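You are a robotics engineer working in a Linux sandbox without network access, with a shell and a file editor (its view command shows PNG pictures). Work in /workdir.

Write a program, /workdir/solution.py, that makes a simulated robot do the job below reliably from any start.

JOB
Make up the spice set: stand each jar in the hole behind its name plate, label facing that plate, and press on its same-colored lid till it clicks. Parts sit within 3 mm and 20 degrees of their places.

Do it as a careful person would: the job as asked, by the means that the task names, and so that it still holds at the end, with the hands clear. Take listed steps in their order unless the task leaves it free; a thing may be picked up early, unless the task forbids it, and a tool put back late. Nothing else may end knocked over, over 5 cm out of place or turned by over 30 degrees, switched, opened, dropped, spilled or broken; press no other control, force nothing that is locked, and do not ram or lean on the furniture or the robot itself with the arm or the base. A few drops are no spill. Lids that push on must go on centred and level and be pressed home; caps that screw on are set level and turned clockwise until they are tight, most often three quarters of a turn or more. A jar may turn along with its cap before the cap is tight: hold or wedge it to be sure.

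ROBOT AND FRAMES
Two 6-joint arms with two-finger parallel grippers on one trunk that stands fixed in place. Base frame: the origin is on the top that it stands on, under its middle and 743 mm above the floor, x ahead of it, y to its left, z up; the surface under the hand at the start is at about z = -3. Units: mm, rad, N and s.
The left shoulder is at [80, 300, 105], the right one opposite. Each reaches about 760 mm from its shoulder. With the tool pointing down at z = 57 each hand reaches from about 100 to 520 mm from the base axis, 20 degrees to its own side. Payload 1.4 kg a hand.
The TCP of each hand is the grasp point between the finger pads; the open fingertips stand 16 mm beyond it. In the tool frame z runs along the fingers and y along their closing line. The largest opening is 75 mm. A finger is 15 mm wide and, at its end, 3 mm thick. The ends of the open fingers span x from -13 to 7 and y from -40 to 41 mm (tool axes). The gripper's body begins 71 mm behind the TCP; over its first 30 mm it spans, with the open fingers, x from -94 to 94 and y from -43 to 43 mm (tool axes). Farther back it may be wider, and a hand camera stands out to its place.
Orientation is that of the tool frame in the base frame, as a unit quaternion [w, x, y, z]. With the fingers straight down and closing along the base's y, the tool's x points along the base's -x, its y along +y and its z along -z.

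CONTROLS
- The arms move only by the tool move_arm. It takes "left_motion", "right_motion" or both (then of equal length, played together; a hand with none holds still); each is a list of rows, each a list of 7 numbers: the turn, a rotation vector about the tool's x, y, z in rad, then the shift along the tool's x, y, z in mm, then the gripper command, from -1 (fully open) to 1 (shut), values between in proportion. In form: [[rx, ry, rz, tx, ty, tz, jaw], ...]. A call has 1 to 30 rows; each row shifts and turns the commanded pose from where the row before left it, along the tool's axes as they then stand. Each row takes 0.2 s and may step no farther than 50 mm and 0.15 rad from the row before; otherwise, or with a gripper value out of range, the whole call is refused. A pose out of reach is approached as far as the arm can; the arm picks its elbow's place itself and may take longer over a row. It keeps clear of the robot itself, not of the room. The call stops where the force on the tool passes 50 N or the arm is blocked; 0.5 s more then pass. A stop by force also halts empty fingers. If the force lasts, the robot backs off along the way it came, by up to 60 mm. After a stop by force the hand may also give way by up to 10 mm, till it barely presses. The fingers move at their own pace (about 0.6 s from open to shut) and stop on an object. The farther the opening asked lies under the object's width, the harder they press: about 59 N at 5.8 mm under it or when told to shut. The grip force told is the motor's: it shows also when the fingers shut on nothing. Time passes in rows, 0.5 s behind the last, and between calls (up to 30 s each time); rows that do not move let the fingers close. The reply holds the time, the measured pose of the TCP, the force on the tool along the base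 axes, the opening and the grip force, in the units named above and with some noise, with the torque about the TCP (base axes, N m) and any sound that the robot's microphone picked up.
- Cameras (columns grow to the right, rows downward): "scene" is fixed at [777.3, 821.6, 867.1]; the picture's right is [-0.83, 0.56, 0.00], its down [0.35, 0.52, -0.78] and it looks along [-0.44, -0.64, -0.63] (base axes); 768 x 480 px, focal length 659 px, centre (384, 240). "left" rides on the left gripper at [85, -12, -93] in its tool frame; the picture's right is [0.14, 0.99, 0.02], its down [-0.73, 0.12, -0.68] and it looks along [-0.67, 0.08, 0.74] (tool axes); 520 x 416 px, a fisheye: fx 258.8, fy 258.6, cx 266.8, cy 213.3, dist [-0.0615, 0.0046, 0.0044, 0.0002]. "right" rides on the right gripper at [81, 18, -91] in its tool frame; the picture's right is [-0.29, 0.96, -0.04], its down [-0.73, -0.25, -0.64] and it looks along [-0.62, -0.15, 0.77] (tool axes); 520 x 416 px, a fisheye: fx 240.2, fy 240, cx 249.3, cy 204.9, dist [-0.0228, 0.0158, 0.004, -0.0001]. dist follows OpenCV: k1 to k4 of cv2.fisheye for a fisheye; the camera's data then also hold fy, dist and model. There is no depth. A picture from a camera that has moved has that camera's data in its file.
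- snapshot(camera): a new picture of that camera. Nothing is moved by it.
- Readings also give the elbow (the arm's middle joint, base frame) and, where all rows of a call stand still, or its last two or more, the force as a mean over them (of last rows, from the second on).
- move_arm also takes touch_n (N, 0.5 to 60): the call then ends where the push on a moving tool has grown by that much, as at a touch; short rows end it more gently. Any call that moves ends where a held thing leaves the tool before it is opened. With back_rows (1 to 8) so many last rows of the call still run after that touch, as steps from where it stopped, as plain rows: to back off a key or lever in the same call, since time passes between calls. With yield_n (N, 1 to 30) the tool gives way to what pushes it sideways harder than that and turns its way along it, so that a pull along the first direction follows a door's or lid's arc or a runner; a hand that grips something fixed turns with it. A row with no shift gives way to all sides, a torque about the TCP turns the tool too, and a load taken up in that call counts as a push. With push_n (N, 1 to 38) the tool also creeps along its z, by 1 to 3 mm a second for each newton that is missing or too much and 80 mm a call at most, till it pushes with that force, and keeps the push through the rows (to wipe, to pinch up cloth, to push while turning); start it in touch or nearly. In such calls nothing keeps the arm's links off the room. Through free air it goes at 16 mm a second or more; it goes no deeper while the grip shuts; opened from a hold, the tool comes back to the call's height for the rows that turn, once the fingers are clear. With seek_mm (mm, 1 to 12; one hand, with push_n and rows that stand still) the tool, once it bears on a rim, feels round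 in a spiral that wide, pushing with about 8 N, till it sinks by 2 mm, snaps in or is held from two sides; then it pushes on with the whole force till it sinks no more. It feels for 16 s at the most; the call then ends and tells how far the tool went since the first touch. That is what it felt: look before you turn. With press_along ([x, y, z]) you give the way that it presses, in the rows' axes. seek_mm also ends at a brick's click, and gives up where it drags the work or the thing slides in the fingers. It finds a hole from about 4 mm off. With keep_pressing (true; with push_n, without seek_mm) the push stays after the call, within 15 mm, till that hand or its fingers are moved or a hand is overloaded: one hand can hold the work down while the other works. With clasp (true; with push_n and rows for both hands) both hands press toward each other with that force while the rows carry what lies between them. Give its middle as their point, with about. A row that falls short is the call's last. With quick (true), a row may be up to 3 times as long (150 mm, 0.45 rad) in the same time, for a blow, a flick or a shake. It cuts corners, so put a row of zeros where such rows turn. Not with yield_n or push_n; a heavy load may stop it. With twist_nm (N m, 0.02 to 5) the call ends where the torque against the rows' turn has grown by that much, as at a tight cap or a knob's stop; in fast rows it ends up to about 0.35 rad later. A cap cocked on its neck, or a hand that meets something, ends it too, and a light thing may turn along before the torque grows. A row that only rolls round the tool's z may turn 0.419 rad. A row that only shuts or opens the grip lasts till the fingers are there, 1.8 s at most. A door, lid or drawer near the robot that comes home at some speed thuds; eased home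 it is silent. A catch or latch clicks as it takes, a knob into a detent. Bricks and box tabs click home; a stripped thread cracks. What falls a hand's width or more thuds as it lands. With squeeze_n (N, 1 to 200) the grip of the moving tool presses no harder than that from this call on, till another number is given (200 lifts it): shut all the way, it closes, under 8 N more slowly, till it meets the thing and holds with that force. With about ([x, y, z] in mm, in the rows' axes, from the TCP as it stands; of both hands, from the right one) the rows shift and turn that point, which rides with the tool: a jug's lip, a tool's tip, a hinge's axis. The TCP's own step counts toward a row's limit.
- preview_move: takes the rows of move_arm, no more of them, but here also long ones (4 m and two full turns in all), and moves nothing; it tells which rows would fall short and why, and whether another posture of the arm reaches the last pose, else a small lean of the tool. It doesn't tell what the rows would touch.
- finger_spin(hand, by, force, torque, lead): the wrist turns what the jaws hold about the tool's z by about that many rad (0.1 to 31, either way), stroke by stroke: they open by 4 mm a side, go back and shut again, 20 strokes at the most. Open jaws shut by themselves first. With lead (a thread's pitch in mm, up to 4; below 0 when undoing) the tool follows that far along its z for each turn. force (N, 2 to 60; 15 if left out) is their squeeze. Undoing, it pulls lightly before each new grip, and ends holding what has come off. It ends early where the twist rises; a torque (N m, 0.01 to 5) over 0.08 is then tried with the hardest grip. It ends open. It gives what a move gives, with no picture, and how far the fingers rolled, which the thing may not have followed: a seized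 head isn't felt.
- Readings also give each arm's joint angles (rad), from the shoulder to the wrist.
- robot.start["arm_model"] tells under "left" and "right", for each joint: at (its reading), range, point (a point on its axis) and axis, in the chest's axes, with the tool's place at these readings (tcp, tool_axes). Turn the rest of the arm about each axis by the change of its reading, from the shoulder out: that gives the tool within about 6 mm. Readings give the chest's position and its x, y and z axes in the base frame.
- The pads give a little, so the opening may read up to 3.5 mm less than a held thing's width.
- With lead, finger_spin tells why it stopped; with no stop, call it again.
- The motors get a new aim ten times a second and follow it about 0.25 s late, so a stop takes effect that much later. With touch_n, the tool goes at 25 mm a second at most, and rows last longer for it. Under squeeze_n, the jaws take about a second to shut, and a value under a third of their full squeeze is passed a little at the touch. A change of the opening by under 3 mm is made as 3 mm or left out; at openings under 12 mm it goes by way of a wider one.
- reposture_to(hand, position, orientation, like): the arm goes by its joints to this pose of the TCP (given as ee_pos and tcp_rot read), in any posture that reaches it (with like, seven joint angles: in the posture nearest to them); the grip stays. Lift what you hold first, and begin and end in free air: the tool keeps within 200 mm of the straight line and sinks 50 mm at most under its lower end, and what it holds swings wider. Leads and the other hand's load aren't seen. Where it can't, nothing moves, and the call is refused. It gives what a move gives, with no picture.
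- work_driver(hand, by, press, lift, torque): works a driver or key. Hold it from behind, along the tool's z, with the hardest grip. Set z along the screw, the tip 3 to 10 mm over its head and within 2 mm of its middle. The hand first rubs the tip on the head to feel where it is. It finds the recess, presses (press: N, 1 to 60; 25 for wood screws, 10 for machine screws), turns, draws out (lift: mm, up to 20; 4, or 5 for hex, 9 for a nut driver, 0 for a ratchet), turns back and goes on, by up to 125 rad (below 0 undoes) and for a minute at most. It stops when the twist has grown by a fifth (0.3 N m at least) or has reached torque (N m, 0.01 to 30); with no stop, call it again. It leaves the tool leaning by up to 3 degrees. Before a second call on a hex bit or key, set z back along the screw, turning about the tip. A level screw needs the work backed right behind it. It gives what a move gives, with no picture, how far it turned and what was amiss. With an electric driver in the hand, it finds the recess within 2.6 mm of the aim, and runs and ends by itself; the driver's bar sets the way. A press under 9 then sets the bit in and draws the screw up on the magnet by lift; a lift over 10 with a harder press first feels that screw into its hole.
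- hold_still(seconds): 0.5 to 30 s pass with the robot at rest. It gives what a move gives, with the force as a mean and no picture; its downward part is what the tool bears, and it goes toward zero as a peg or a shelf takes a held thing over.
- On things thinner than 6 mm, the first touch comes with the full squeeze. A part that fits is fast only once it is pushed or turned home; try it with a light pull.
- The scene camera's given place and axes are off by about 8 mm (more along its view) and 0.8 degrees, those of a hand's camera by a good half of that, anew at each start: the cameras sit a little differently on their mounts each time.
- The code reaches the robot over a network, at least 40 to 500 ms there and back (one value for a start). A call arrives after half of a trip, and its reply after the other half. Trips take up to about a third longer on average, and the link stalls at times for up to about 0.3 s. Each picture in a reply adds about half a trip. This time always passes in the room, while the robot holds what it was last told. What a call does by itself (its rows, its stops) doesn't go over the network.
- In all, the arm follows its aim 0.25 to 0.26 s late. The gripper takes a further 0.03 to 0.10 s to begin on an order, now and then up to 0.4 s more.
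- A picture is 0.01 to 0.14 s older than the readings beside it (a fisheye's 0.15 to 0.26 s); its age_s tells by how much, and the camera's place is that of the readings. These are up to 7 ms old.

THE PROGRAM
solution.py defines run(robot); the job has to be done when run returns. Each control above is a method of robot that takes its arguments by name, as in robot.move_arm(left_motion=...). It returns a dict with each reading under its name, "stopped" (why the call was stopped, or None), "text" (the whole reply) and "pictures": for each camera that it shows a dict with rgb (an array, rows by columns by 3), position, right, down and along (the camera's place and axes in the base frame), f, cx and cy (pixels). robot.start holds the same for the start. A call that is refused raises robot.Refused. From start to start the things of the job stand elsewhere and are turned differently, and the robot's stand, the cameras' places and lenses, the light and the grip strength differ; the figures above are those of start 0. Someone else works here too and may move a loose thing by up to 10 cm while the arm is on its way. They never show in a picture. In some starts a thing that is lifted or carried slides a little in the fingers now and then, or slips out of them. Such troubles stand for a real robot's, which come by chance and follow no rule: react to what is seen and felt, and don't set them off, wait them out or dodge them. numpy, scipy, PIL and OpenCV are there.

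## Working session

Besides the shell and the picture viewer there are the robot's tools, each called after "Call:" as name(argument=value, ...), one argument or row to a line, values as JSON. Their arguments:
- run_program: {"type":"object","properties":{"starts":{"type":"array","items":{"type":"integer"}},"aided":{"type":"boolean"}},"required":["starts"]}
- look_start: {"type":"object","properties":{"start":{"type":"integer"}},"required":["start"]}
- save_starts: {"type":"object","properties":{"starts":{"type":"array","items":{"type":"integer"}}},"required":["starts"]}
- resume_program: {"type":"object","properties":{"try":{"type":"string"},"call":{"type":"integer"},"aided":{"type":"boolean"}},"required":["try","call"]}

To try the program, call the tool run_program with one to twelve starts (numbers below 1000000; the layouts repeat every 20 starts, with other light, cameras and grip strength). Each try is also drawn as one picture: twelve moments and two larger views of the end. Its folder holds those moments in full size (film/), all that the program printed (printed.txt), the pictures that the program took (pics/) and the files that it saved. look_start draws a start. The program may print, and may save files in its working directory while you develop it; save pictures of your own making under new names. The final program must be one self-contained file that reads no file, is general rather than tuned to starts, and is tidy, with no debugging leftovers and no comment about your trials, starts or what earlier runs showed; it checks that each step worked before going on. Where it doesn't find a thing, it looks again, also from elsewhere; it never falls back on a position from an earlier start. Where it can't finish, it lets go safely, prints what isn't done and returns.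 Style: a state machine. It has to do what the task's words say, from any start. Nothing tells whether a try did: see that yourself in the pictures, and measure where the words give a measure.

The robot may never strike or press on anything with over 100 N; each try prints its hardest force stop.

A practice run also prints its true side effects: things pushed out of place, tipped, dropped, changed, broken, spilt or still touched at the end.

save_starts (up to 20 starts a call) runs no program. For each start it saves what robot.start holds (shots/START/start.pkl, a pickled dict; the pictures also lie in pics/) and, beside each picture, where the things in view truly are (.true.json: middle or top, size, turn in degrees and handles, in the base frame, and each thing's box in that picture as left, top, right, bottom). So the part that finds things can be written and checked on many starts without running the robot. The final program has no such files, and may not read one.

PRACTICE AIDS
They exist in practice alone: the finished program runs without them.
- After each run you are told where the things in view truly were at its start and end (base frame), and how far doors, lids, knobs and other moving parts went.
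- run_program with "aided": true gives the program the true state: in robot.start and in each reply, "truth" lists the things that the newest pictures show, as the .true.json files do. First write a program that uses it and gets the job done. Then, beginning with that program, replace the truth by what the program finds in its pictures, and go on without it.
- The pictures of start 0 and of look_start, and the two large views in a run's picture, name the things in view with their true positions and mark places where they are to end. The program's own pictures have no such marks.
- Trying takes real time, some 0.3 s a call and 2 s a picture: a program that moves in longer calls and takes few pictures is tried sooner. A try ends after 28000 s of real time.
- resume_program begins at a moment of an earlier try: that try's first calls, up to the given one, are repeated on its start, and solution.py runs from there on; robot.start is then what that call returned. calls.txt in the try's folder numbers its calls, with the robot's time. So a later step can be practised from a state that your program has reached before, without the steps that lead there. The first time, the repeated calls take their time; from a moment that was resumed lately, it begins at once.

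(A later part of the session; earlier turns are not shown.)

```bash
cd /workdir && ls && wc -l src/* && cat build.sh && cat src/01* src/02* src/03*
```

```text
build.sh
data
dev
exp
pics
runs
shots
solution.py
src
start0
tmp
  138 src/01_geometry.py
  131 src/02_arm.py
  165 src/03_parts.py
  238 src/04_vision.py
  118 src/05_estimator.py
   89 src/06_print.py
  432 src/07_world.py
  228 src/08_planner.py
   83 src/09_controls.py
  367 src/10_job.py
 1989 total
#!/bin/sh
# ./build.sh -> final file; ./build.sh dev -> with practice hooks
cd /workdir; cat src/*.py > solution.py
[ "$1" = dev ] && cat dev/hooks.py >> solution.py
[ -n "$2" ] && cat $2 >> solution.py
python3 -c "import runpy; runpy.run_path('solution.py')" && wc -l solution.py
"""Make up the spice set: stand each jar behind its name plate and press on its lid.

Lengths are in mm and angles in rad. Poses are 4 x 4 matrices. The world frame has the base's
axes, with z = 0 on the table top.
"""
import re
from collections import Counter
from dataclasses import dataclass
from enum import Enum, auto

import cv2
import numpy as np
from scipy import ndimage
from scipy.optimize import linear_sum_assignment
from scipy.spatial.transform import Rotation

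# --------------------------------------------------------------------------------------------
# Geometry
# --------------------------------------------------------------------------------------------

DEG = np.pi / 180
AHEAD, LEFT, UP = np.eye(3)


def rotation(vector):
    vector = np.array(vector, float)
    return Rotation.from_rotvec(vector.reshape(-1, 3)).as_matrix().reshape(vector.shape + (3,))


def about(axis, angle):
    return rotation(np.multiply.outer(angle, axis))


def pose(position=(0, 0, 0), axes=np.eye(3)):
    position = np.asarray(position, float)
    result = np.zeros(np.broadcast_shapes(position.shape[:-1], axes.shape[:-2]) + (4, 4))
    result[..., :3, :3], result[..., :3, 3], result[..., 3, 3] = axes, position, 1
    return result


def origin(frame):
    return frame[..., :3, 3]


def inverse(frame):
    return np.linalg.inv(frame)


def shifted(frame, shift):
    return pose(origin(frame) + shift, frame[..., :3, :3])


def turn(frame, vectors):
    return vectors @ np.swapaxes(frame[..., :3, :3], -1, -2)


def apply(frame, points):
    return turn(frame, points) + origin(frame)[..., None, :]


def step(motion):
    """The pose made of a shift and a rotation vector."""
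    return pose(motion[..., :3], rotation(motion[..., 3:6]))


def difference(first, second):
    """The shift and rotation vector, in the first pose's axes, that lead to the second."""
    change = inverse(first) @ second
    vector = Rotation.from_matrix(change[..., :3, :3].reshape(-1, 3, 3)).as_rotvec()
    return np.concatenate([origin(change), vector.reshape(origin(change).shape)], -1)


def adjoint(frame):
    """Carries a small motion from a frame's own axes into its parent's."""
    axes = frame[:3, :3]
    return np.block([[axes, np.cross(origin(frame), axes.T).T], [np.zeros((3, 3)), axes]])


def length(vectors):
    return np.sqrt(np.einsum("...i,...i", vectors, vectors))


def unit(vectors):
    return vectors / np.maximum(length(vectors), 1e-12)[..., None]


def dot(first, second):
    return np.einsum("...i,...i", first, second)


def level(azimuth):
    """The level unit vector with this azimuth."""
    return np.stack([np.cos(azimuth), np.sin(azimuth), np.zeros_like(azimuth)], -1)


def azimuth_of(vector):
    return np.arctan2(vector[..., 1], vector[..., 0])


def lean_of(frame):
    return np.arccos(np.clip(frame[..., 2, 2], -1, 1))


def leaning(azimuth, lean):
    """Axes whose z leans toward this azimuth."""
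    return about(UP, azimuth) @ about(LEFT, lean)


def upright(frame):
    """The pose that stands on the table under a frame and is turned like it."""
    return pose(origin(frame) * [1, 1, 0], about(UP, azimuth_of(frame[:3, 0] + np.cross(frame[:3, 1], UP))))


def wrapped(angle):
    return (angle + np.pi) % (2 * np.pi) - np.pi


def ramp(value, zero, one):
    return np.clip((value - zero) / (one - zero), 0, 1)


def grid(*ranges):
    return np.stack(np.meshgrid(*ranges, indexing="ij"), -1).astype(float)


def box_distance(points, half):
    """Distance to a box round the origin, negative inside."""
    beyond = abs(points) - half
    return length(np.maximum(beyond, 0)) + np.minimum(beyond.max(-1), 0)


def rod_distance(points, radius, low, high):
    """Distance to a cylinder round the z axis, negative inside."""
    side = length(points[..., :2]) - radius
    ends = np.maximum(low - points[..., 2], points[..., 2] - high)
    return np.hypot(np.maximum(side, 0), np.maximum(ends, 0)) + np.minimum(np.maximum(side, ends), 0)


# --------------------------------------------------------------------------------------------
# The arms' build. Joints: base yaw, shoulder, elbow, wrist pitch, wrist yaw, roll.
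# --------------------------------------------------------------------------------------------

SIDES = {"left": 1, "right": -1}
SHOULDER_OFFSET, UPPER_ARM, FOREARM, WRIST_LINK = 20.0, 264.05, 252.25, 74.0
TOOL_LENGTH, TOOL_OFFSET, ELBOW_CRANK = 166.3, 44.0, 0.24
JOINT_LOW = np.array([-2.0, -0.9, 0.40, -1.535, -1.535, -2.059])
JOINT_HIGH = np.array([2.0, 2.0, 2.75, 1.535, 1.535, 2.059])
FULL_OPENING, FINGERTIP = 75.0, 16.0
FINGER_FRONT = 6.0
PINCH = np.array([-1.0, 0.0, 10.0])
JOINT_STIFFNESS = np.array([80, 80, 80, 10, 10, 10]) * 1000.0
# Sections through a finger: tool z, tool x of its back edge, thickness.
FINGER_SECTIONS = np.array([[16, -7, 3.3], [-10, -30, 8.1], [-48, -64, 24.2], [-66, -95, 25]])


def arm_root(side):
    return np.array([60.0, 300.0 * side, 105.0])


def tool_axes(azimuth, tilt):
    """Fingers down, camera behind them as seen along the azimuth, tips swung ahead by tilt."""
    return about(UP, azimuth) @ about(LEFT, -np.asarray(tilt)) @ np.diag([-1.0, 1.0, -1.0])


def forward(side, joints):
    """The tool pose, the places of the joints from shoulder to wrist yaw, and that last axis."""
    base, shoulder, elbow, pitch, yaw, roll = (joints[..., k, None] for k in range(6))
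    out, across = level(base[..., 0]), level(base[..., 0] + np.pi / 2)
    upper = np.pi / 2 - shoulder
    places = [arm_root(side) + SHOULDER_OFFSET * out]
    for link, rise in ((UPPER_ARM, upper), (FOREARM, upper - elbow + ELBOW_CRANK),
                       (WRIST_LINK, upper - elbow - pitch)):
        along = np.cos(rise) * out + np.sin(rise) * UP
        places.append(places[-1] + link * along)
    yaw_axis = np.cross(along, across)
    z = np.cos(yaw) * along + np.sin(yaw) * across
    x = -np.cos(roll) * yaw_axis - np.sin(roll) * np.cross(z, yaw_axis)
    tool = pose(places[-1] + TOOL_LENGTH * z + TOOL_OFFSET * x, np.stack([x, np.cross(z, x), z], -1))
    return tool, places, yaw_axis


def joints_for(side, tool):
    """Joint angles of a tool pose; beyond the arm's length the elbow comes out overstretched."""
    x, y, z = (tool[..., :3, k] for k in range(3))
    wrist = origin(tool) - TOOL_OFFSET * x - TOOL_LENGTH * z - arm_root(side)
    base = azimuth_of(wrist)
    out, across = level(base), level(base + np.pi / 2)
    rise = np.arctan2(dot(z, out), -z[..., 2]) - np.pi / 2
    reach = dot(wrist, out) - SHOULDER_OFFSET - WRIST_LINK * np.cos(rise)
    height = wrist[..., 2] - WRIST_LINK * np.sin(rise)
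    cosine = (reach ** 2 + height ** 2 - UPPER_ARM ** 2 - FOREARM ** 2) / (2 * UPPER_ARM * FOREARM)
    bend = np.arccos(np.clip(cosine, -1, 1))
    upper = np.arctan2(height, reach) + np.arctan2(FOREARM * np.sin(bend),
                                                   UPPER_ARM + FOREARM * np.cos(bend))
    unrolled = np.sin(rise)[..., None] * out - np.cos(rise)[..., None] * UP
    return np.stack([base, np.pi / 2 - upper, bend + ELBOW_CRANK - np.maximum(cosine - 1, 0),
                     upper - bend - ELBOW_CRANK - rise, np.arcsin(np.clip(dot(z, across), -1, 1)),
                     np.arctan2(-dot(y, unrolled), dot(x, unrolled))], -1)


def joint_room(side, tool):
    """How far the tightest joint is from its limit; negative where the pose is out of reach."""
    joints = joints_for(side, tool)
    return np.minimum(joints - JOINT_LOW, JOINT_HIGH - joints).min(-1)


# The errors of an arm's readings: joint offsets, sag of three joints under gravity, shift and
# turn of its foot, and shift of the tool.
ARM_ERROR_MEAN = np.r_[np.zeros(6), np.array([0.42, 1.7, 3.6]) * DEG, np.zeros(9)]
ARM_ERROR_SIGMA = np.r_[np.array([0.6, 0.6, 0.6, 3, 3, 3, 0.15, 0.6, 1.2]) * DEG,
                        np.full(3, 1.0), np.full(3, 0.6 * DEG), np.full(3, 0.7)]
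JOINT_PLAY = np.array([0.14, 0.04, 0.04, 0.05, 0.08, 0.07]) * DEG


def sagged(side, joints, errors):
    tool, (shoulder, _, pitch, yaw), yaw_axis = forward(side, joints)
    weight = origin(tool) - TOOL_OFFSET * tool[..., :3, 0] - 120 * tool[..., :3, 2]
    across = level(joints[..., 0] + np.pi / 2)
    result = joints + errors[..., :6]
    for k, (joint, place, axis) in enumerate(((1, shoulder, across), (3, pitch, across),
                                              (4, yaw, yaw_axis))):
        result[..., joint] += errors[..., 6 + k] * dot(np.cross(weight - place, -UP), axis) / 300
    return pose(axes=rotation(errors[..., 12:15])) @ forward(side, result)[0]


def true_tool(side, joints, home, errors):
    """Where the tool is at these joint readings; its place reads true in the home posture."""
    drift = origin(sagged(side, home, errors)) - origin(forward(side, home)[0])
    return shifted(sagged(side, joints, errors), errors[..., 9:12] - drift) @ pose(errors[..., 15:18])


def finger_corners(section, opening, sign):
    z, back, thickness = section
    return [[x, sign * (opening / 2 + y), z] for x in (FINGER_FRONT, back) for y in (0, thickness)]


def hand_balls(opening, lens):
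    """Balls (x, y, z, radius in the tool frame) that fill the fingers, the hand and its camera."""
    balls = []
    for z in (14.5, 9, 3, -4, -12, -22, -34, -47, -60):
        back, thickness = (np.interp(-z, -FINGER_SECTIONS[:, 0], FINGER_SECTIONS[:, k]) for k in (1, 2))
        radius = thickness / 2
        for x in np.linspace(FINGER_FRONT - radius, back + 1.3 * radius, 4):
            balls += [[x, sign * (opening / 2 + radius), z, radius] for sign in (-1, 1)]
    balls += [[x, y, -80, 16] for x in (-78, -44, -10) for y in (-28, 0, 28)]
    balls += [[-TOOL_OFFSET, 0, z, 32] for z in (-110, -145)]
    balls += [[*(lens + [7, 0, -7]), 17], [55, lens[1], -104, 8], [25, lens[1] / 2, -106, 8]]
    return np.array(balls)


UPPER_ARM_BALLS = 8


def arm_balls(side, tool):
    """Centres and radii of balls that fill the arm from the wrist to its foot."""
    _, (shoulder, elbow, pitch, yaw), yaw_axis = forward(side, joints_for(side, tool))
    crank = elbow + 55 * unit(elbow - (shoulder + pitch) / 2)
    centres = [start + share * (end - start) for start, end in ((pitch, crank), (elbow, shoulder))
               for share in np.linspace(0, 1, 6)]
    return (np.stack([yaw + 42 * yaw_axis, *centres, shoulder - 60 * UP], -2),
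            np.array([45, 42, 36, 36, 38, 42, 44, 50, 44, 40, 40, 42, 50, 48.0]))


def stand_distance(points):
    """Distance to the arms' foot plates and to the mast between them."""
    return np.minimum.reduce([box_distance(abs(points) - [58, 300, 0], [44, 108, 6]),
                              rod_distance(points, 55, 0, 64), rod_distance(points, 16, 0, 900)])


# --------------------------------------------------------------------------------------------
# The parts, at their nominal size. The set's true size is measured.
# --------------------------------------------------------------------------------------------

RADIUS = 22.0
JAR_HEIGHT, BAND_LOW, BAND_HIGH = 62.0, 26.6, 50.0
LID_HEIGHT, PLUG_HEIGHT, BRIM_TOP, KNOB_RADIUS = 30.0, 6.0, 11.0, 8.0
LID_SEAT = JAR_HEIGHT - PLUG_HEIGHT
RACK_HALF = np.array([114.0, 88.0])
RACK_HEIGHT, HOLE_FLOOR, HOLE_RADIUS = 32.0, 14.0, 24.3
HOLES = np.array([[x, y, HOLE_FLOOR] for y in (55.0, -33.0) for x in (-76.0, 0.0, 76.0)])
PLATES = HOLES + [0, -40, RACK_HEIGHT - HOLE_FLOOR]
PLATE_HALF = np.array([32.3, 9.9])


def edge_rows(points, tangents, outwards):
    """Rows of an outline: a point, the edge's direction, the way from the paint to beyond it."""
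    return np.stack(np.broadcast_arrays(points, tangents, outwards), 1).astype(float)


class Ring:
    """A circle round a part's axis, as seen from an eye in the part's frame."""

    def __init__(self, radius, height, eye, count=40):
        self.out = level((np.arange(count) + 0.5) * 2 * np.pi / count)
        self.points = radius * self.out + height * UP
        self.sight = unit(eye - self.points)
        self.from_side, self.from_above = dot(self.sight, self.out), self.sight[:, 2]

    def edge(self, out, up, shown):
        return edge_rows(self.points, np.cross(UP, self.out), out * self.out + up * UP)[shown]

    def silhouette(self, up, slope=0.0):
        """Where the corner between the wall and the top (up = 1) or bottom (-1) is the outline."""
        end = up * self.from_above + slope * self.from_side
        return (end * self.from_side < 0) & (np.minimum(abs(end), abs(self.from_side)) > 0.03)


def flanks(radius, heights, eye):
    """The two straight sides of a cylinder's outline."""
    if length(eye[:2]) < 2 * RADIUS:
        return []
    outs = level(azimuth_of(eye) + np.array([-1, 1]) * np.arccos(radius / length(eye[:2])))
    return [edge_rows(radius * out + np.outer(heights, UP), UP, out) for out in outs]


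def clear_of(edges, eye, radius, low, high, behind=45):
    """Those edges that have no part of this cylinder before them or this far behind them."""
    rays = edges[:, :1] + unit(eye - edges[:, :1]) * np.arange(-behind, 45, 2)[:, None]
    return edges[rod_distance(rays, radius, low, high).min(1) > 1.5]


def revolve(rows, offset=0.0):
    """Points and normals round the axis from rows of radius, height and the normal's rise in degrees."""
    out = level(np.arange(16) * np.pi / 8)
    normals = [np.cos(rise * DEG) * out + np.sin(rise * DEG) * UP for _, _, rise in rows]
    points = [r * out + z * UP + offset * normal for (r, z, _), normal in zip(rows, normals)]
    return np.concatenate(points), np.concatenate(normals)


class Jar:
    noun, height, extent = "jar", JAR_HEIGHT, 40.0
    grip_width, grip_height, waist = 2 * RADIUS, 31.0, 34.0
    safe_lean, lying_lean = 14 * DEG, 90 * DEG
    painted = revolve([(22, 8, 0), (22, 20, 0), (22, 56, 0), (20, 62, 90)])
    unpainted = revolve([(22, 30.5, 0), (22, 46, 0)])
    halo = revolve([(22, 62, rise) for rise in (0, 25, 50, 75)] + [(22, 18, 0), (22, 45, 0)]
                   + [(21, 1, -rise) for rise in (0, 25, 50, 75)], 6)
    skin = revolve([(22, z, 0) for z in (0, 20, 41, 62)])[0]

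    @staticmethod
    def distance(points):
        return rod_distance(points, RADIUS, 0, JAR_HEIGHT)

    @staticmethod
    def outline(eye):
        rim, mouth, foot = Ring(21.8, 61.7, eye), Ring(18.2, 62.4, eye), Ring(20.9, 2.2, eye)
        edges = [rim.edge(1, 1, rim.silhouette(1)),
                 mouth.edge(-1, 0, (mouth.from_side > 0.05) & (mouth.from_above > 0.15)),
                 foot.edge(0, -1, foot.from_side > 0.2)]
        for height, up in ((BAND_LOW, 1), (BAND_HIGH, -1)):
            band = Ring(RADIUS, height, eye)
            edges.append(band.edge(0, up, band.from_side > 0.2))
        return np.concatenate(edges + flanks(21.5, [7, 12, 17, 22, 54, 58], eye))


class Lid:
    noun, height, extent = "lid", LID_HEIGHT, 27.0
    grip_width, grip_height, waist = 2 * KNOB_RADIUS, 18.0, 9.0
    safe_lean, lying_lean = 45 * DEG, 126 * DEG
    painted = revolve([(12, 15, 68), (18, 12.5, 68), (4, 30, 90), (8, 24, 0), (20, 6, -90)])
    unpainted = None
    halo = revolve([(22, 11, 0), (22, 11, 25), (22, 11, 50), (8, 30, 55), (8, 30, 80)]
                   + [(22, 6, -rise) for rise in (20, 45, 70)], 5)
    skin = revolve([(17, 0, 0), (22, 6, 0), (22, 11, 0), (8, 30, 0)])[0]

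    @staticmethod
    def distance(points):
        return np.minimum(rod_distance(points, RADIUS, 3, BRIM_TOP + 2),
                          rod_distance(points, KNOB_RADIUS + 1, 0, LID_HEIGHT))

    @staticmethod
    def outline(eye):
        lower, upper, top = Ring(21.6, 6.3, eye), Ring(21.6, BRIM_TOP, eye), Ring(7.6, 28.8, eye, 14)
        brim = np.r_[lower.edge(1, -1, lower.silhouette(-1)), upper.edge(1, 0.4, upper.silhouette(1, 0.4))]
        knob = np.concatenate([top.edge(1, 1, top.silhouette(1))] + flanks(7.7, [19, 22, 25], eye))
        return np.r_[clear_of(clear_of(brim, eye, KNOB_RADIUS, BRIM_TOP, LID_HEIGHT), eye, 15, 0, PLUG_HEIGHT - 2, 0),
                     clear_of(knob, eye, RADIUS, PLUG_HEIGHT, BRIM_TOP + 1)]


class ClosedJar(Jar):
    height, extent = LID_SEAT + LID_HEIGHT, 50.0
    painted = Lid.painted[0][:64] + LID_SEAT * UP, Lid.painted[1][:64]
    halo = revolve([(22, 18, 0), (22, 45, 0), (22, 67, 0), (22, 67, 25), (22, 67, 50), (8, 86, 60)], 6)
    skin = np.r_[Jar.skin, Lid.skin + LID_SEAT * UP]

    @staticmethod
    def distance(points):
        return np.minimum(Jar.distance(points), Lid.distance(points - LID_SEAT * UP))

    @staticmethod
    def outline(eye):
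        jar, lid = Jar.outline(eye), Lid.outline(eye - LID_SEAT * UP)
        lid[:, 0, 2] += LID_SEAT
        return np.r_[jar[jar[:, 0, 2] < JAR_HEIGHT - 2], lid[lid[:, 0, 2] > JAR_HEIGHT + 2]]


class Rack:
    noun, height, extent = "rack", RACK_HEIGHT, 146.0

    @staticmethod
    def distance(points):
        return box_distance(points, [*RACK_HALF, RACK_HEIGHT])

    @staticmethod
    def outline(eye):
        edges = []
        for plate, hole in zip(PLATES, HOLES * [1, 1, 0]):
            for sign in (-1, 1):
                long_side = plate + np.outer(np.linspace(-27, 27, 7), AHEAD) + sign * PLATE_HALF[1] * LEFT
                short_side = plate + np.outer([-6, 0, 6], LEFT) + sign * PLATE_HALF[0] * AHEAD
                edges += [edge_rows(long_side, AHEAD, sign * LEFT), edge_rows(short_side, LEFT, sign * AHEAD)]
            rim = Ring(HOLE_RADIUS, RACK_HEIGHT, eye - hole, 20)
            edges.append(rim.edge(-1, 0, rim.from_side < -0.3))
            edges[-1][:, 0] += hole
        return np.concatenate(edges)


class Fingers:
    """The fully open fingers in the tool frame, as the hand's own camera sees them."""

    @staticmethod
    def outline(_eye):
        corners = np.array([[5.94, 3.25, 16], [5.75, 8.11, -10.35], [5.37, 24.19, -48],
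                            [5.94, 0.18, 16], [-6.6, 0.18, 16], [-48.6, 2.59, -30]])
        edges = []
        for sign in (-1, 1):
            placed = (corners + FULL_OPENING / 2 * LEFT) * [1, sign, 1]
            for start, end, count, out in ((0, 1, 10, 1), (1, 2, 12, 1), (3, 4, 4, -1), (4, 5, 14, -1)):
                run = placed[end] - placed[start]
                points = placed[start] + np.outer((np.arange(count) + 0.7) / (count + 0.4), run)
                edges.append(edge_rows(points, unit(run), out * sign * LEFT))
        return np.concatenate(edges)
```

```bash
cd /workdir && cat src/04* src/05*
```

```text
# --------------------------------------------------------------------------------------------
# Pictures, and fitting a part to one
# --------------------------------------------------------------------------------------------

COLOURS = ("green", "red", "yellow", "blue", "pink", "black")
# In the plane of log(red / green) and log(green / blue): hue and its half width in degrees, and
# the depths of that hue between which a pixel comes to count as that paint.
PAINTS = {"green": (132, 32, 0.19, 0.36), "red": (6, 40, 0.45, 0.61), "yellow": (80, 20, 0.40, 0.62),
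          "blue": (-128, 36, 0.14, 0.30), "pink": (-27, 28, 0.12, 0.25), "wood": (37, 26, 0.14, 0.30)}
LOOKALIKES = {"red": "pink", "pink": "red"}
EDGE_SIGMA = 0.7
HAND_CAMERA_RANGE = 420.0


class Picture:
    """One camera picture. Points are given in the camera's frame."""

    def __init__(self, data):
        self.rgb = cv2.GaussianBlur(np.asarray(data["rgb"], np.float32), (0, 0), 0.6)
        axes = np.column_stack([data["right"], data["down"], data["along"]])
        self.stated = pose(data["position"], Rotation.from_matrix(axes).as_matrix())
        self.focal = np.array([data["f"], data.get("fy", data["f"])])
        self.centre = np.array([data["cx"], data["cy"]])
        self.fisheye = np.r_[data["dist"][::-1], 1] if data.get("model") == "fisheye" else None
        self.range = np.inf if self.fisheye is None else HAND_CAMERA_RANGE
        self.clear = np.zeros(self.rgb.shape[:2], np.uint8)
        self.clear[4:-4, 4:-4] = 1
        if self.fisheye is not None:
            rows, columns = np.indices(self.clear.shape)
            self.clear[np.hypot(columns - self.centre[0], rows - self.centre[1]) > self.focal[0]] = 0
        self.balance = np.ones(3, np.float32)
        self.brightness = 150.0
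        self.table = np.full(3, self.brightness)
        self.layers = {}

    def pixels(self, points):
        if self.fisheye is None:
            return points[..., :2] / np.maximum(points[..., 2:], 1) * self.focal + self.centre
        aside = np.maximum(length(points[..., :2]), 1e-9)
        angle = np.arctan2(aside, points[..., 2])
        spread = angle * np.polyval(self.fisheye, np.minimum(angle, 1.4) ** 2)
        return points[..., :2] * (spread / aside)[..., None] * self.focal + self.centre

    def resolution(self, relative):
        """Pixels to the millimetre at this pose."""
        return self.focal[0] / length(origin(relative))

    def sample(self, pixels):
        pixels = pixels.astype(np.float32)
        return cv2.remap(self.rgb, pixels[..., 0], pixels[..., 1], cv2.INTER_LINEAR)

    @staticmethod
    def lookup(layer, pixels):
        index = np.clip(pixels + 0.5, 0, [layer.shape[1] - 1, layer.shape[0] - 1]).astype(int)
        return layer[index[..., 1], index[..., 0]]

    def shows(self, points):
        return self.lookup(self.clear, self.pixels(points)) > 0

    def cover(self, layer, points, margin):
        """Blanks the hull of these points in a layer."""
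        hull = cv2.convexHull(np.clip(self.pixels(points), -2000, 2000).round().astype(np.int32))
        cv2.fillConvexPoly(layer, hull, 0)
        cv2.polylines(layer, [hull], True, 0, 2 * margin + 1)

    def cover_balls(self, centres, radii):
        circle = level(np.arange(12) * np.pi / 6)
        for centre, radius in zip(centres, radii):
            if centre[2] > 0:
                first = unit(np.cross(centre, AHEAD))
                rim = circle[:, :1] * first + circle[:, 1:2] * unit(np.cross(centre, first))
                self.cover(self.clear, centre + radius * rim, 2)

    def tones(self, rgb):
        """Log colours, white-balanced, with the bright parts of the table at about zero."""
        return np.log(rgb / self.balance / self.brightness + 0.05)

    def likeness(self, paint, rgb):
        """From 0 to 1: how well these pixels pass for a paint."""
        tones = self.tones(rgb)
        first, second = tones[..., 0] - tones[..., 1], tones[..., 1] - tones[..., 2]
        saturation = np.hypot(first, second)
        if paint == "table":
            tint = np.diff(self.tones(self.table) - tones)
            return ramp(length(tint), 0.10, 0.06) * ramp(abs(tones.mean(-1) + 0.15), 0.55, 0.45)
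        if paint == "white":
            return ramp(tones.min(-1), -0.9, -0.5) * ramp(saturation, 0.32, 0.2)
        if paint == "black":
            return ramp(tones.max(-1), -0.25, -0.95) * ramp(saturation, 0.34, 0.2)
        hue, width, low, high = PAINTS[paint]
        off = abs(wrapped(np.arctan2(second, first) - hue * DEG))
        result = ramp(off / DEG, width + 10, width - 4) * ramp(saturation * np.cos(off), low, high)
        if paint == "pink":
            return result * ramp(first, 0.60, 0.46)
        return result * ramp(tones.min(-1), -0.2, -0.5) if paint == "wood" else result

    def strength(self, paint, rgb):
        """A measure of a paint without thresholds, which falls where the paint ends."""
        tones = self.tones(rgb)
        if paint == "white":
            return ramp(tones.min(-1), -2.2, 0.5) * 4
        if paint == "black":
            return ramp(tones.max(-1), 0.0, -2.0) * 2.5
        hue, _, _, high = PAINTS[paint]
        return -np.diff(tones) @ level(hue * DEG)[:2] / (0.7 * high)

    def layer(self, paint):
        if paint not in self.layers:
            self.layers[paint] = self.likeness(paint, self.rgb)
        return self.layers[paint]


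@dataclass
class Sighting:
    """A part's pose in the camera's frame and its size, with what the picture tells of them.

    A change d of pose (in the part's axes) and size costs |residual + slope d|^2.
    """
    relative: np.ndarray
    scale: float
    slope: np.ndarray
    residual: np.ndarray
    matched: float
    shown: float
    painted: float = 1.0
    spilt: float = 0.0


def project_edges(picture, edges, relative, scale):
    """The pixels of an outline and its unit normals in the picture, pointing off the paint."""
    points = apply(relative, edges[:, 0] * scale)
    pixels = picture.pixels(points)
    along, outwards = (picture.pixels(points + 0.1 * turn(relative, edges[:, k])) - pixels for k in (1, 2))
    normals = unit(along[..., ::-1] * [1, -1])
    return pixels, normals * np.where(dot(normals, outwards) < 0, -1, 1)[..., None]


def find_edges(picture, paint, pixels, normals, reach):
    """The nearby pixels, along the normals, where the paint ends, and whether it does."""
    offsets = np.arange(-int(2 * reach) - 5, int(2 * reach) + 6) / 2
    profiles = picture.sample(pixels[:, None] + normals[:, None] * offsets[:, None])
    strength = picture.strength(paint, profiles)
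    contrast = length(profiles[:, 6:-2] - profiles[:, 2:-6]) / picture.brightness
    fading = np.clip(strength[:, 1:-9] - strength[:, 9:-1], 0, 1)
    before, middle, after = contrast[:, :-2], contrast[:, 1:-1], contrast[:, 2:]
    offsets = offsets[5:-5]
    valid = (middle >= before) & (middle >= after) & (middle > 0.06) & (fading > 0.2)
    merit = valid * np.minimum(middle, 0.4) * fading * np.exp(-0.5 * (offsets / reach) ** 2)
    best = np.arange(len(pixels)), merit.argmax(1)
    curve = np.minimum(before[best] - 2 * middle[best] + after[best], -1e-6)
    found = offsets[best[1]] + np.clip(0.25 * (before[best] - after[best]) / curve, -0.5, 0.5)
    return pixels + normals * found[:, None], valid[best]


def fit_outline(picture, shape, paint, relative, scale, spread, visible):
    """Moves a shape onto its edges in a picture; spread is the covariance of pose and size."""
    change, stiffness = np.zeros(7), np.linalg.inv(spread)
    for reach in (7, 4, 2.5, 1.5)[int(picture.resolution(relative) < 1.6):]:
        current, size = relative @ step(change), scale + change[6]
        edges = shape.outline(origin(inverse(current)) / size)
        shown = visible(apply(current, edges[:, 0] * size))
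        if shown.sum() < 10:
            return None
        edges = edges[shown]
        pixels, normals = project_edges(picture, edges, current, size)
        targets, valid = find_edges(picture, paint, pixels, normals, reach)
        for _ in range(4):
            current, size = relative @ step(change), scale + change[6]
            points = edges[:, 0] * size
            misses = dot(picture.pixels(apply(current, points)) - targets, normals)
            nudged = picture.pixels(apply(current, points + 0.01 * np.eye(3)[:, None]))
            pull = (dot(nudged - targets, normals) - misses).T / 0.01
            weights = valid / np.sqrt(1 + (3 * misses / reach) ** 2) / EDGE_SIGMA
            slope = np.column_stack([pull, np.cross(points, pull), dot(pull, edges[:, 0])]) * weights[:, None]
            change = change - np.linalg.solve(slope.T @ slope + stiffness,
                                              slope.T @ (misses * weights) + stiffness @ change)
    basis, slope = np.linalg.qr(slope)
    return Sighting(current, size, slope, basis.T @ (misses * weights),
                    np.mean(valid & (abs(misses) < 1.3)), shown.mean())


def paint_cover(picture, shape, layer, relatives, scale, visible):
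    """For each pose, how much paint shows on the shape itself, on its label and round about it."""
    def mean_over(points, normals, weighting, unseen):
        placed = apply(relatives, points * scale)
        weights = weighting(-dot(unit(placed), turn(relatives, normals)))
        seen = weights * visible(placed)
        doubt = 0.25 * (weights - seen).sum(-1)
        paint = dot(seen, picture.lookup(layer, picture.pixels(placed)))
        return (paint + unseen * doubt) / (seen.sum(-1) + doubt + 0.1)

    def facing(cosine):
        return np.maximum(cosine - 0.15, 0)

    return (mean_over(*shape.painted, facing, 0.0),
            mean_over(*shape.unpainted, facing, 0.5) if shape.unpainted else 0.0,
            mean_over(*shape.halo, lambda cosine: 1.0 * (abs(cosine) < 0.22), 0.5))


def paint_scores(picture, shape, layer, relatives, scale):
    """For each pose, how well the paint fills the shape and ends at its outline."""
    covers = (paint_cover(picture, shape, layer, batch, scale, picture.shows)
              for batch in np.array_split(relatives, 1 + len(relatives) // 300))
    return np.concatenate([body - np.maximum(label, halo) for body, label, halo in covers])


def rack_candidates(picture, camera, scale):
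    """The likeliest world poses of the rack: a wooden top with two rows of pale plates."""
    cell = 4.0
    places = grid(np.arange(-40, 720, cell), np.arange(-460, 460, cell), [RACK_HEIGHT * scale])[:, :, 0]
    pixels = picture.pixels(apply(inverse(camera), places))
    wood = (picture.likeness("wood", picture.sample(pixels)) - 0.4) * picture.lookup(picture.clear, pixels)
    patch = grid(*[np.arange(-42, 43) * cell / scale] * 2, [0])[:, :, 0]
    peaks = []
    for yaw in np.arange(0, 360, 5) * DEG:
        local = (patch @ about(UP, yaw))[..., :2]
        inside, near = ((abs(local) < RACK_HALF + margin).all(-1) for margin in (0, 16))
        plates = (abs(local[:, :, None] - PLATES[:, :2]) < PLATE_HALF).all(-1).any(-1)
        template = (1.6 * inside - 0.6 * near - 4.0 * plates).astype(np.float32)
        scores = cv2.filter2D(wood.astype(np.float32), -1, template, borderType=cv2.BORDER_CONSTANT)
        index = np.unravel_index(scores.argmax(), scores.shape)
        peaks.append((scores[index], pose(places[index] * [1, 1, 0], about(UP, yaw))))
    return [place for _, place in sorted(peaks, key=lambda peak: -peak[0])[:5]]


def sight_fingers(picture, mount, spread):
    """Fits the open fingers in a hand camera's picture; spread is the covariance of its mount."""
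    edges = Fingers.outline(None)
    mounts = mount @ pose(grid(np.arange(-12, 13), np.arange(-12, 13), [-9, 0, 9]).reshape(-1, 3))
    pixels, normals = project_edges(picture, edges, inverse(mounts), 1.0)
    inner, outer = (picture.tones(picture.sample(pixels + offset * normals)).max(-1) for offset in (-2, 2))
    best = mounts[np.clip(outer - inner, -0.2, 0.7).sum(1).argmax()]
    covariance = np.eye(7) * 1e-10
    covariance[:6, :6] = adjoint(best) @ spread @ adjoint(best).T
    return fit_outline(picture, Fingers, "black", inverse(best), 1.0, covariance,
                       lambda points: np.ones(len(points), bool))


# --------------------------------------------------------------------------------------------
# One least-squares estimate of the parts' places and of the errors of arms and cameras
# --------------------------------------------------------------------------------------------

MOUNT_SIGMA = np.r_[3.0, 3.0, 6.0, np.full(3, 0.4 * DEG)]
SCENE_SIGMA = np.r_[8.0, 8.0, 16.0, np.full(3, 0.8 * DEG)]
VIEW_SIGMA = np.r_[JOINT_PLAY, np.full(3, 0.2), np.full(3, 0.04 * DEG)]


class View:
    """A picture with the unknowns that its camera's pose depends on."""

    def __init__(self, picture, unknowns, placing):
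        self.picture, self.unknowns, self.placing = picture, unknowns, placing
        self.sightings = []
        self.steady = self.camera = self.slopes = None

    def linearise(self, values):
        """Finds the camera's pose without play, and how unknowns and play move it."""
        count = len(self.unknowns)
        point = np.r_[values[self.unknowns], np.zeros(len(VIEW_SIGMA))]
        trials = point + np.vstack([np.zeros(len(point)), 1e-4 * np.eye(len(point))])
        poses = self.placing(trials[:, :count], trials[:, count:count + 6]) @ step(trials[:, count + 6:])
        slopes = difference(poses[0], poses[1:]).T / 1e-4
        self.steady, self.slopes = poses[0], (slopes[:, :count], slopes[:, count:] * VIEW_SIGMA)


class Estimator:
    """The latest views are solved afresh each time; older ones are folded into the prior."""
    WINDOW = 10

    def __init__(self):
        self.values, self.moment = np.zeros(0), np.zeros(0)
        self.information, self.covariance = np.zeros((0, 0)), np.zeros((0, 0))
        self.views = []
        self.stand, self.size = self.add([5.0, 1.0], [6.0, 0.06])

    @property
    def scale(self):
        return self.values[self.size]

    def add(self, mean, sigma):
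        """Adds unknowns and returns their indices."""
        mean, variance = np.asarray(mean, float), np.square(sigma)
        indices = len(self.values) + np.arange(len(mean))
        self.values, self.moment = np.r_[self.values, mean], np.r_[self.moment, mean / variance]
        self.information, self.covariance = (np.pad(matrix, (0, len(mean)))
                                             for matrix in (self.information, self.covariance))
        self.information[indices, indices], self.covariance[indices, indices] = 1 / variance, variance
        return indices

    def constrain(self, indices, slope, residual):
        """Adds the cost |residual + slope (unknowns - their present values)|^2 for good."""
        self.information[np.ix_(indices, indices)] += slope.T @ slope
        self.moment[indices] += slope.T @ (slope @ self.values[indices] - residual)

    def pose_of(self, stay):
        anchor, indices = stay
        return anchor @ step(self.values[indices])

    def sensitivity(self, view, place, stay):
        """Which unknowns change the pose and size of a part in a view, how, and how play does."""
        carry = np.vstack([-adjoint(inverse(place) @ view.steady), np.zeros(6)])
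        indices = np.r_[view.unknowns, stay[1] if stay else [], self.size].astype(int)
        slope = np.hstack([carry @ view.slopes[0], np.eye(7)[:, 0 if stay else 6:]])
        return indices, slope, carry @ view.slopes[1]

    def spread(self, view, place, stay=None):
        """The covariance of pose and size with which a part at this place appears in a view."""
        indices, slope, play = self.sensitivity(view, place, stay)
        return slope @ self.covariance[np.ix_(indices, indices)] @ slope.T + play @ play.T

    def misfit(self, view, stay, sighting):
        relative = inverse(view.steady) @ self.pose_of(stay)
        change = np.r_[difference(sighting.relative, relative), self.scale - sighting.scale]
        return sighting.residual + sighting.slope @ change

    def surprise(self, view, stay, sighting):
        """The chi-square of a sighting against what is known."""
        misfit = self.misfit(view, stay, sighting)
        spread = sighting.slope @ self.spread(view, self.pose_of(stay), stay) @ sighting.slope.T
        return misfit @ np.linalg.solve(np.eye(7) + spread, misfit)

    def equations(self, view):
        """A view's cost with the joints' play eliminated; also places its camera."""
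        view.linearise(self.values)
        slopes, plays = np.zeros((len(view.sightings), 7, len(self.values))), []
        for rows, (stay, sighting) in zip(slopes, view.sightings):
            indices, slope, play = self.sensitivity(view, self.pose_of(stay), stay)
            rows[:, indices] = sighting.slope @ slope
            plays.append(sighting.slope @ play)
        slope, play = np.concatenate(slopes), np.concatenate(plays)
        misfit = np.concatenate([self.misfit(view, *entry) for entry in view.sightings])
        root = np.linalg.inv(np.linalg.cholesky(np.eye(len(misfit)) + play @ play.T))
        view.camera = view.steady @ step(-view.slopes[1] @ play.T @ root.T @ root @ misfit)
        indices = np.flatnonzero(slope.any(0))
        return indices, root @ slope[:, indices], root @ misfit

    def solve(self):
        information, moment = self.information.copy(), self.moment.copy()
        for view in self.views:
            indices, slope, residual = self.equations(view)
            information[np.ix_(indices, indices)] += slope.T @ slope
            moment[indices] += slope.T @ (slope @ self.values[indices] - residual)
        self.covariance = np.linalg.inv(information)
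        self.values = self.covariance @ moment

    def absorb(self, view):
        if not view.sightings:
            return
        if view not in self.views:
            self.views.append(view)
        if len(self.views) > self.WINDOW:
            self.constrain(*self.equations(self.views.pop(0)))
        self.solve()
        self.equations(view)
```

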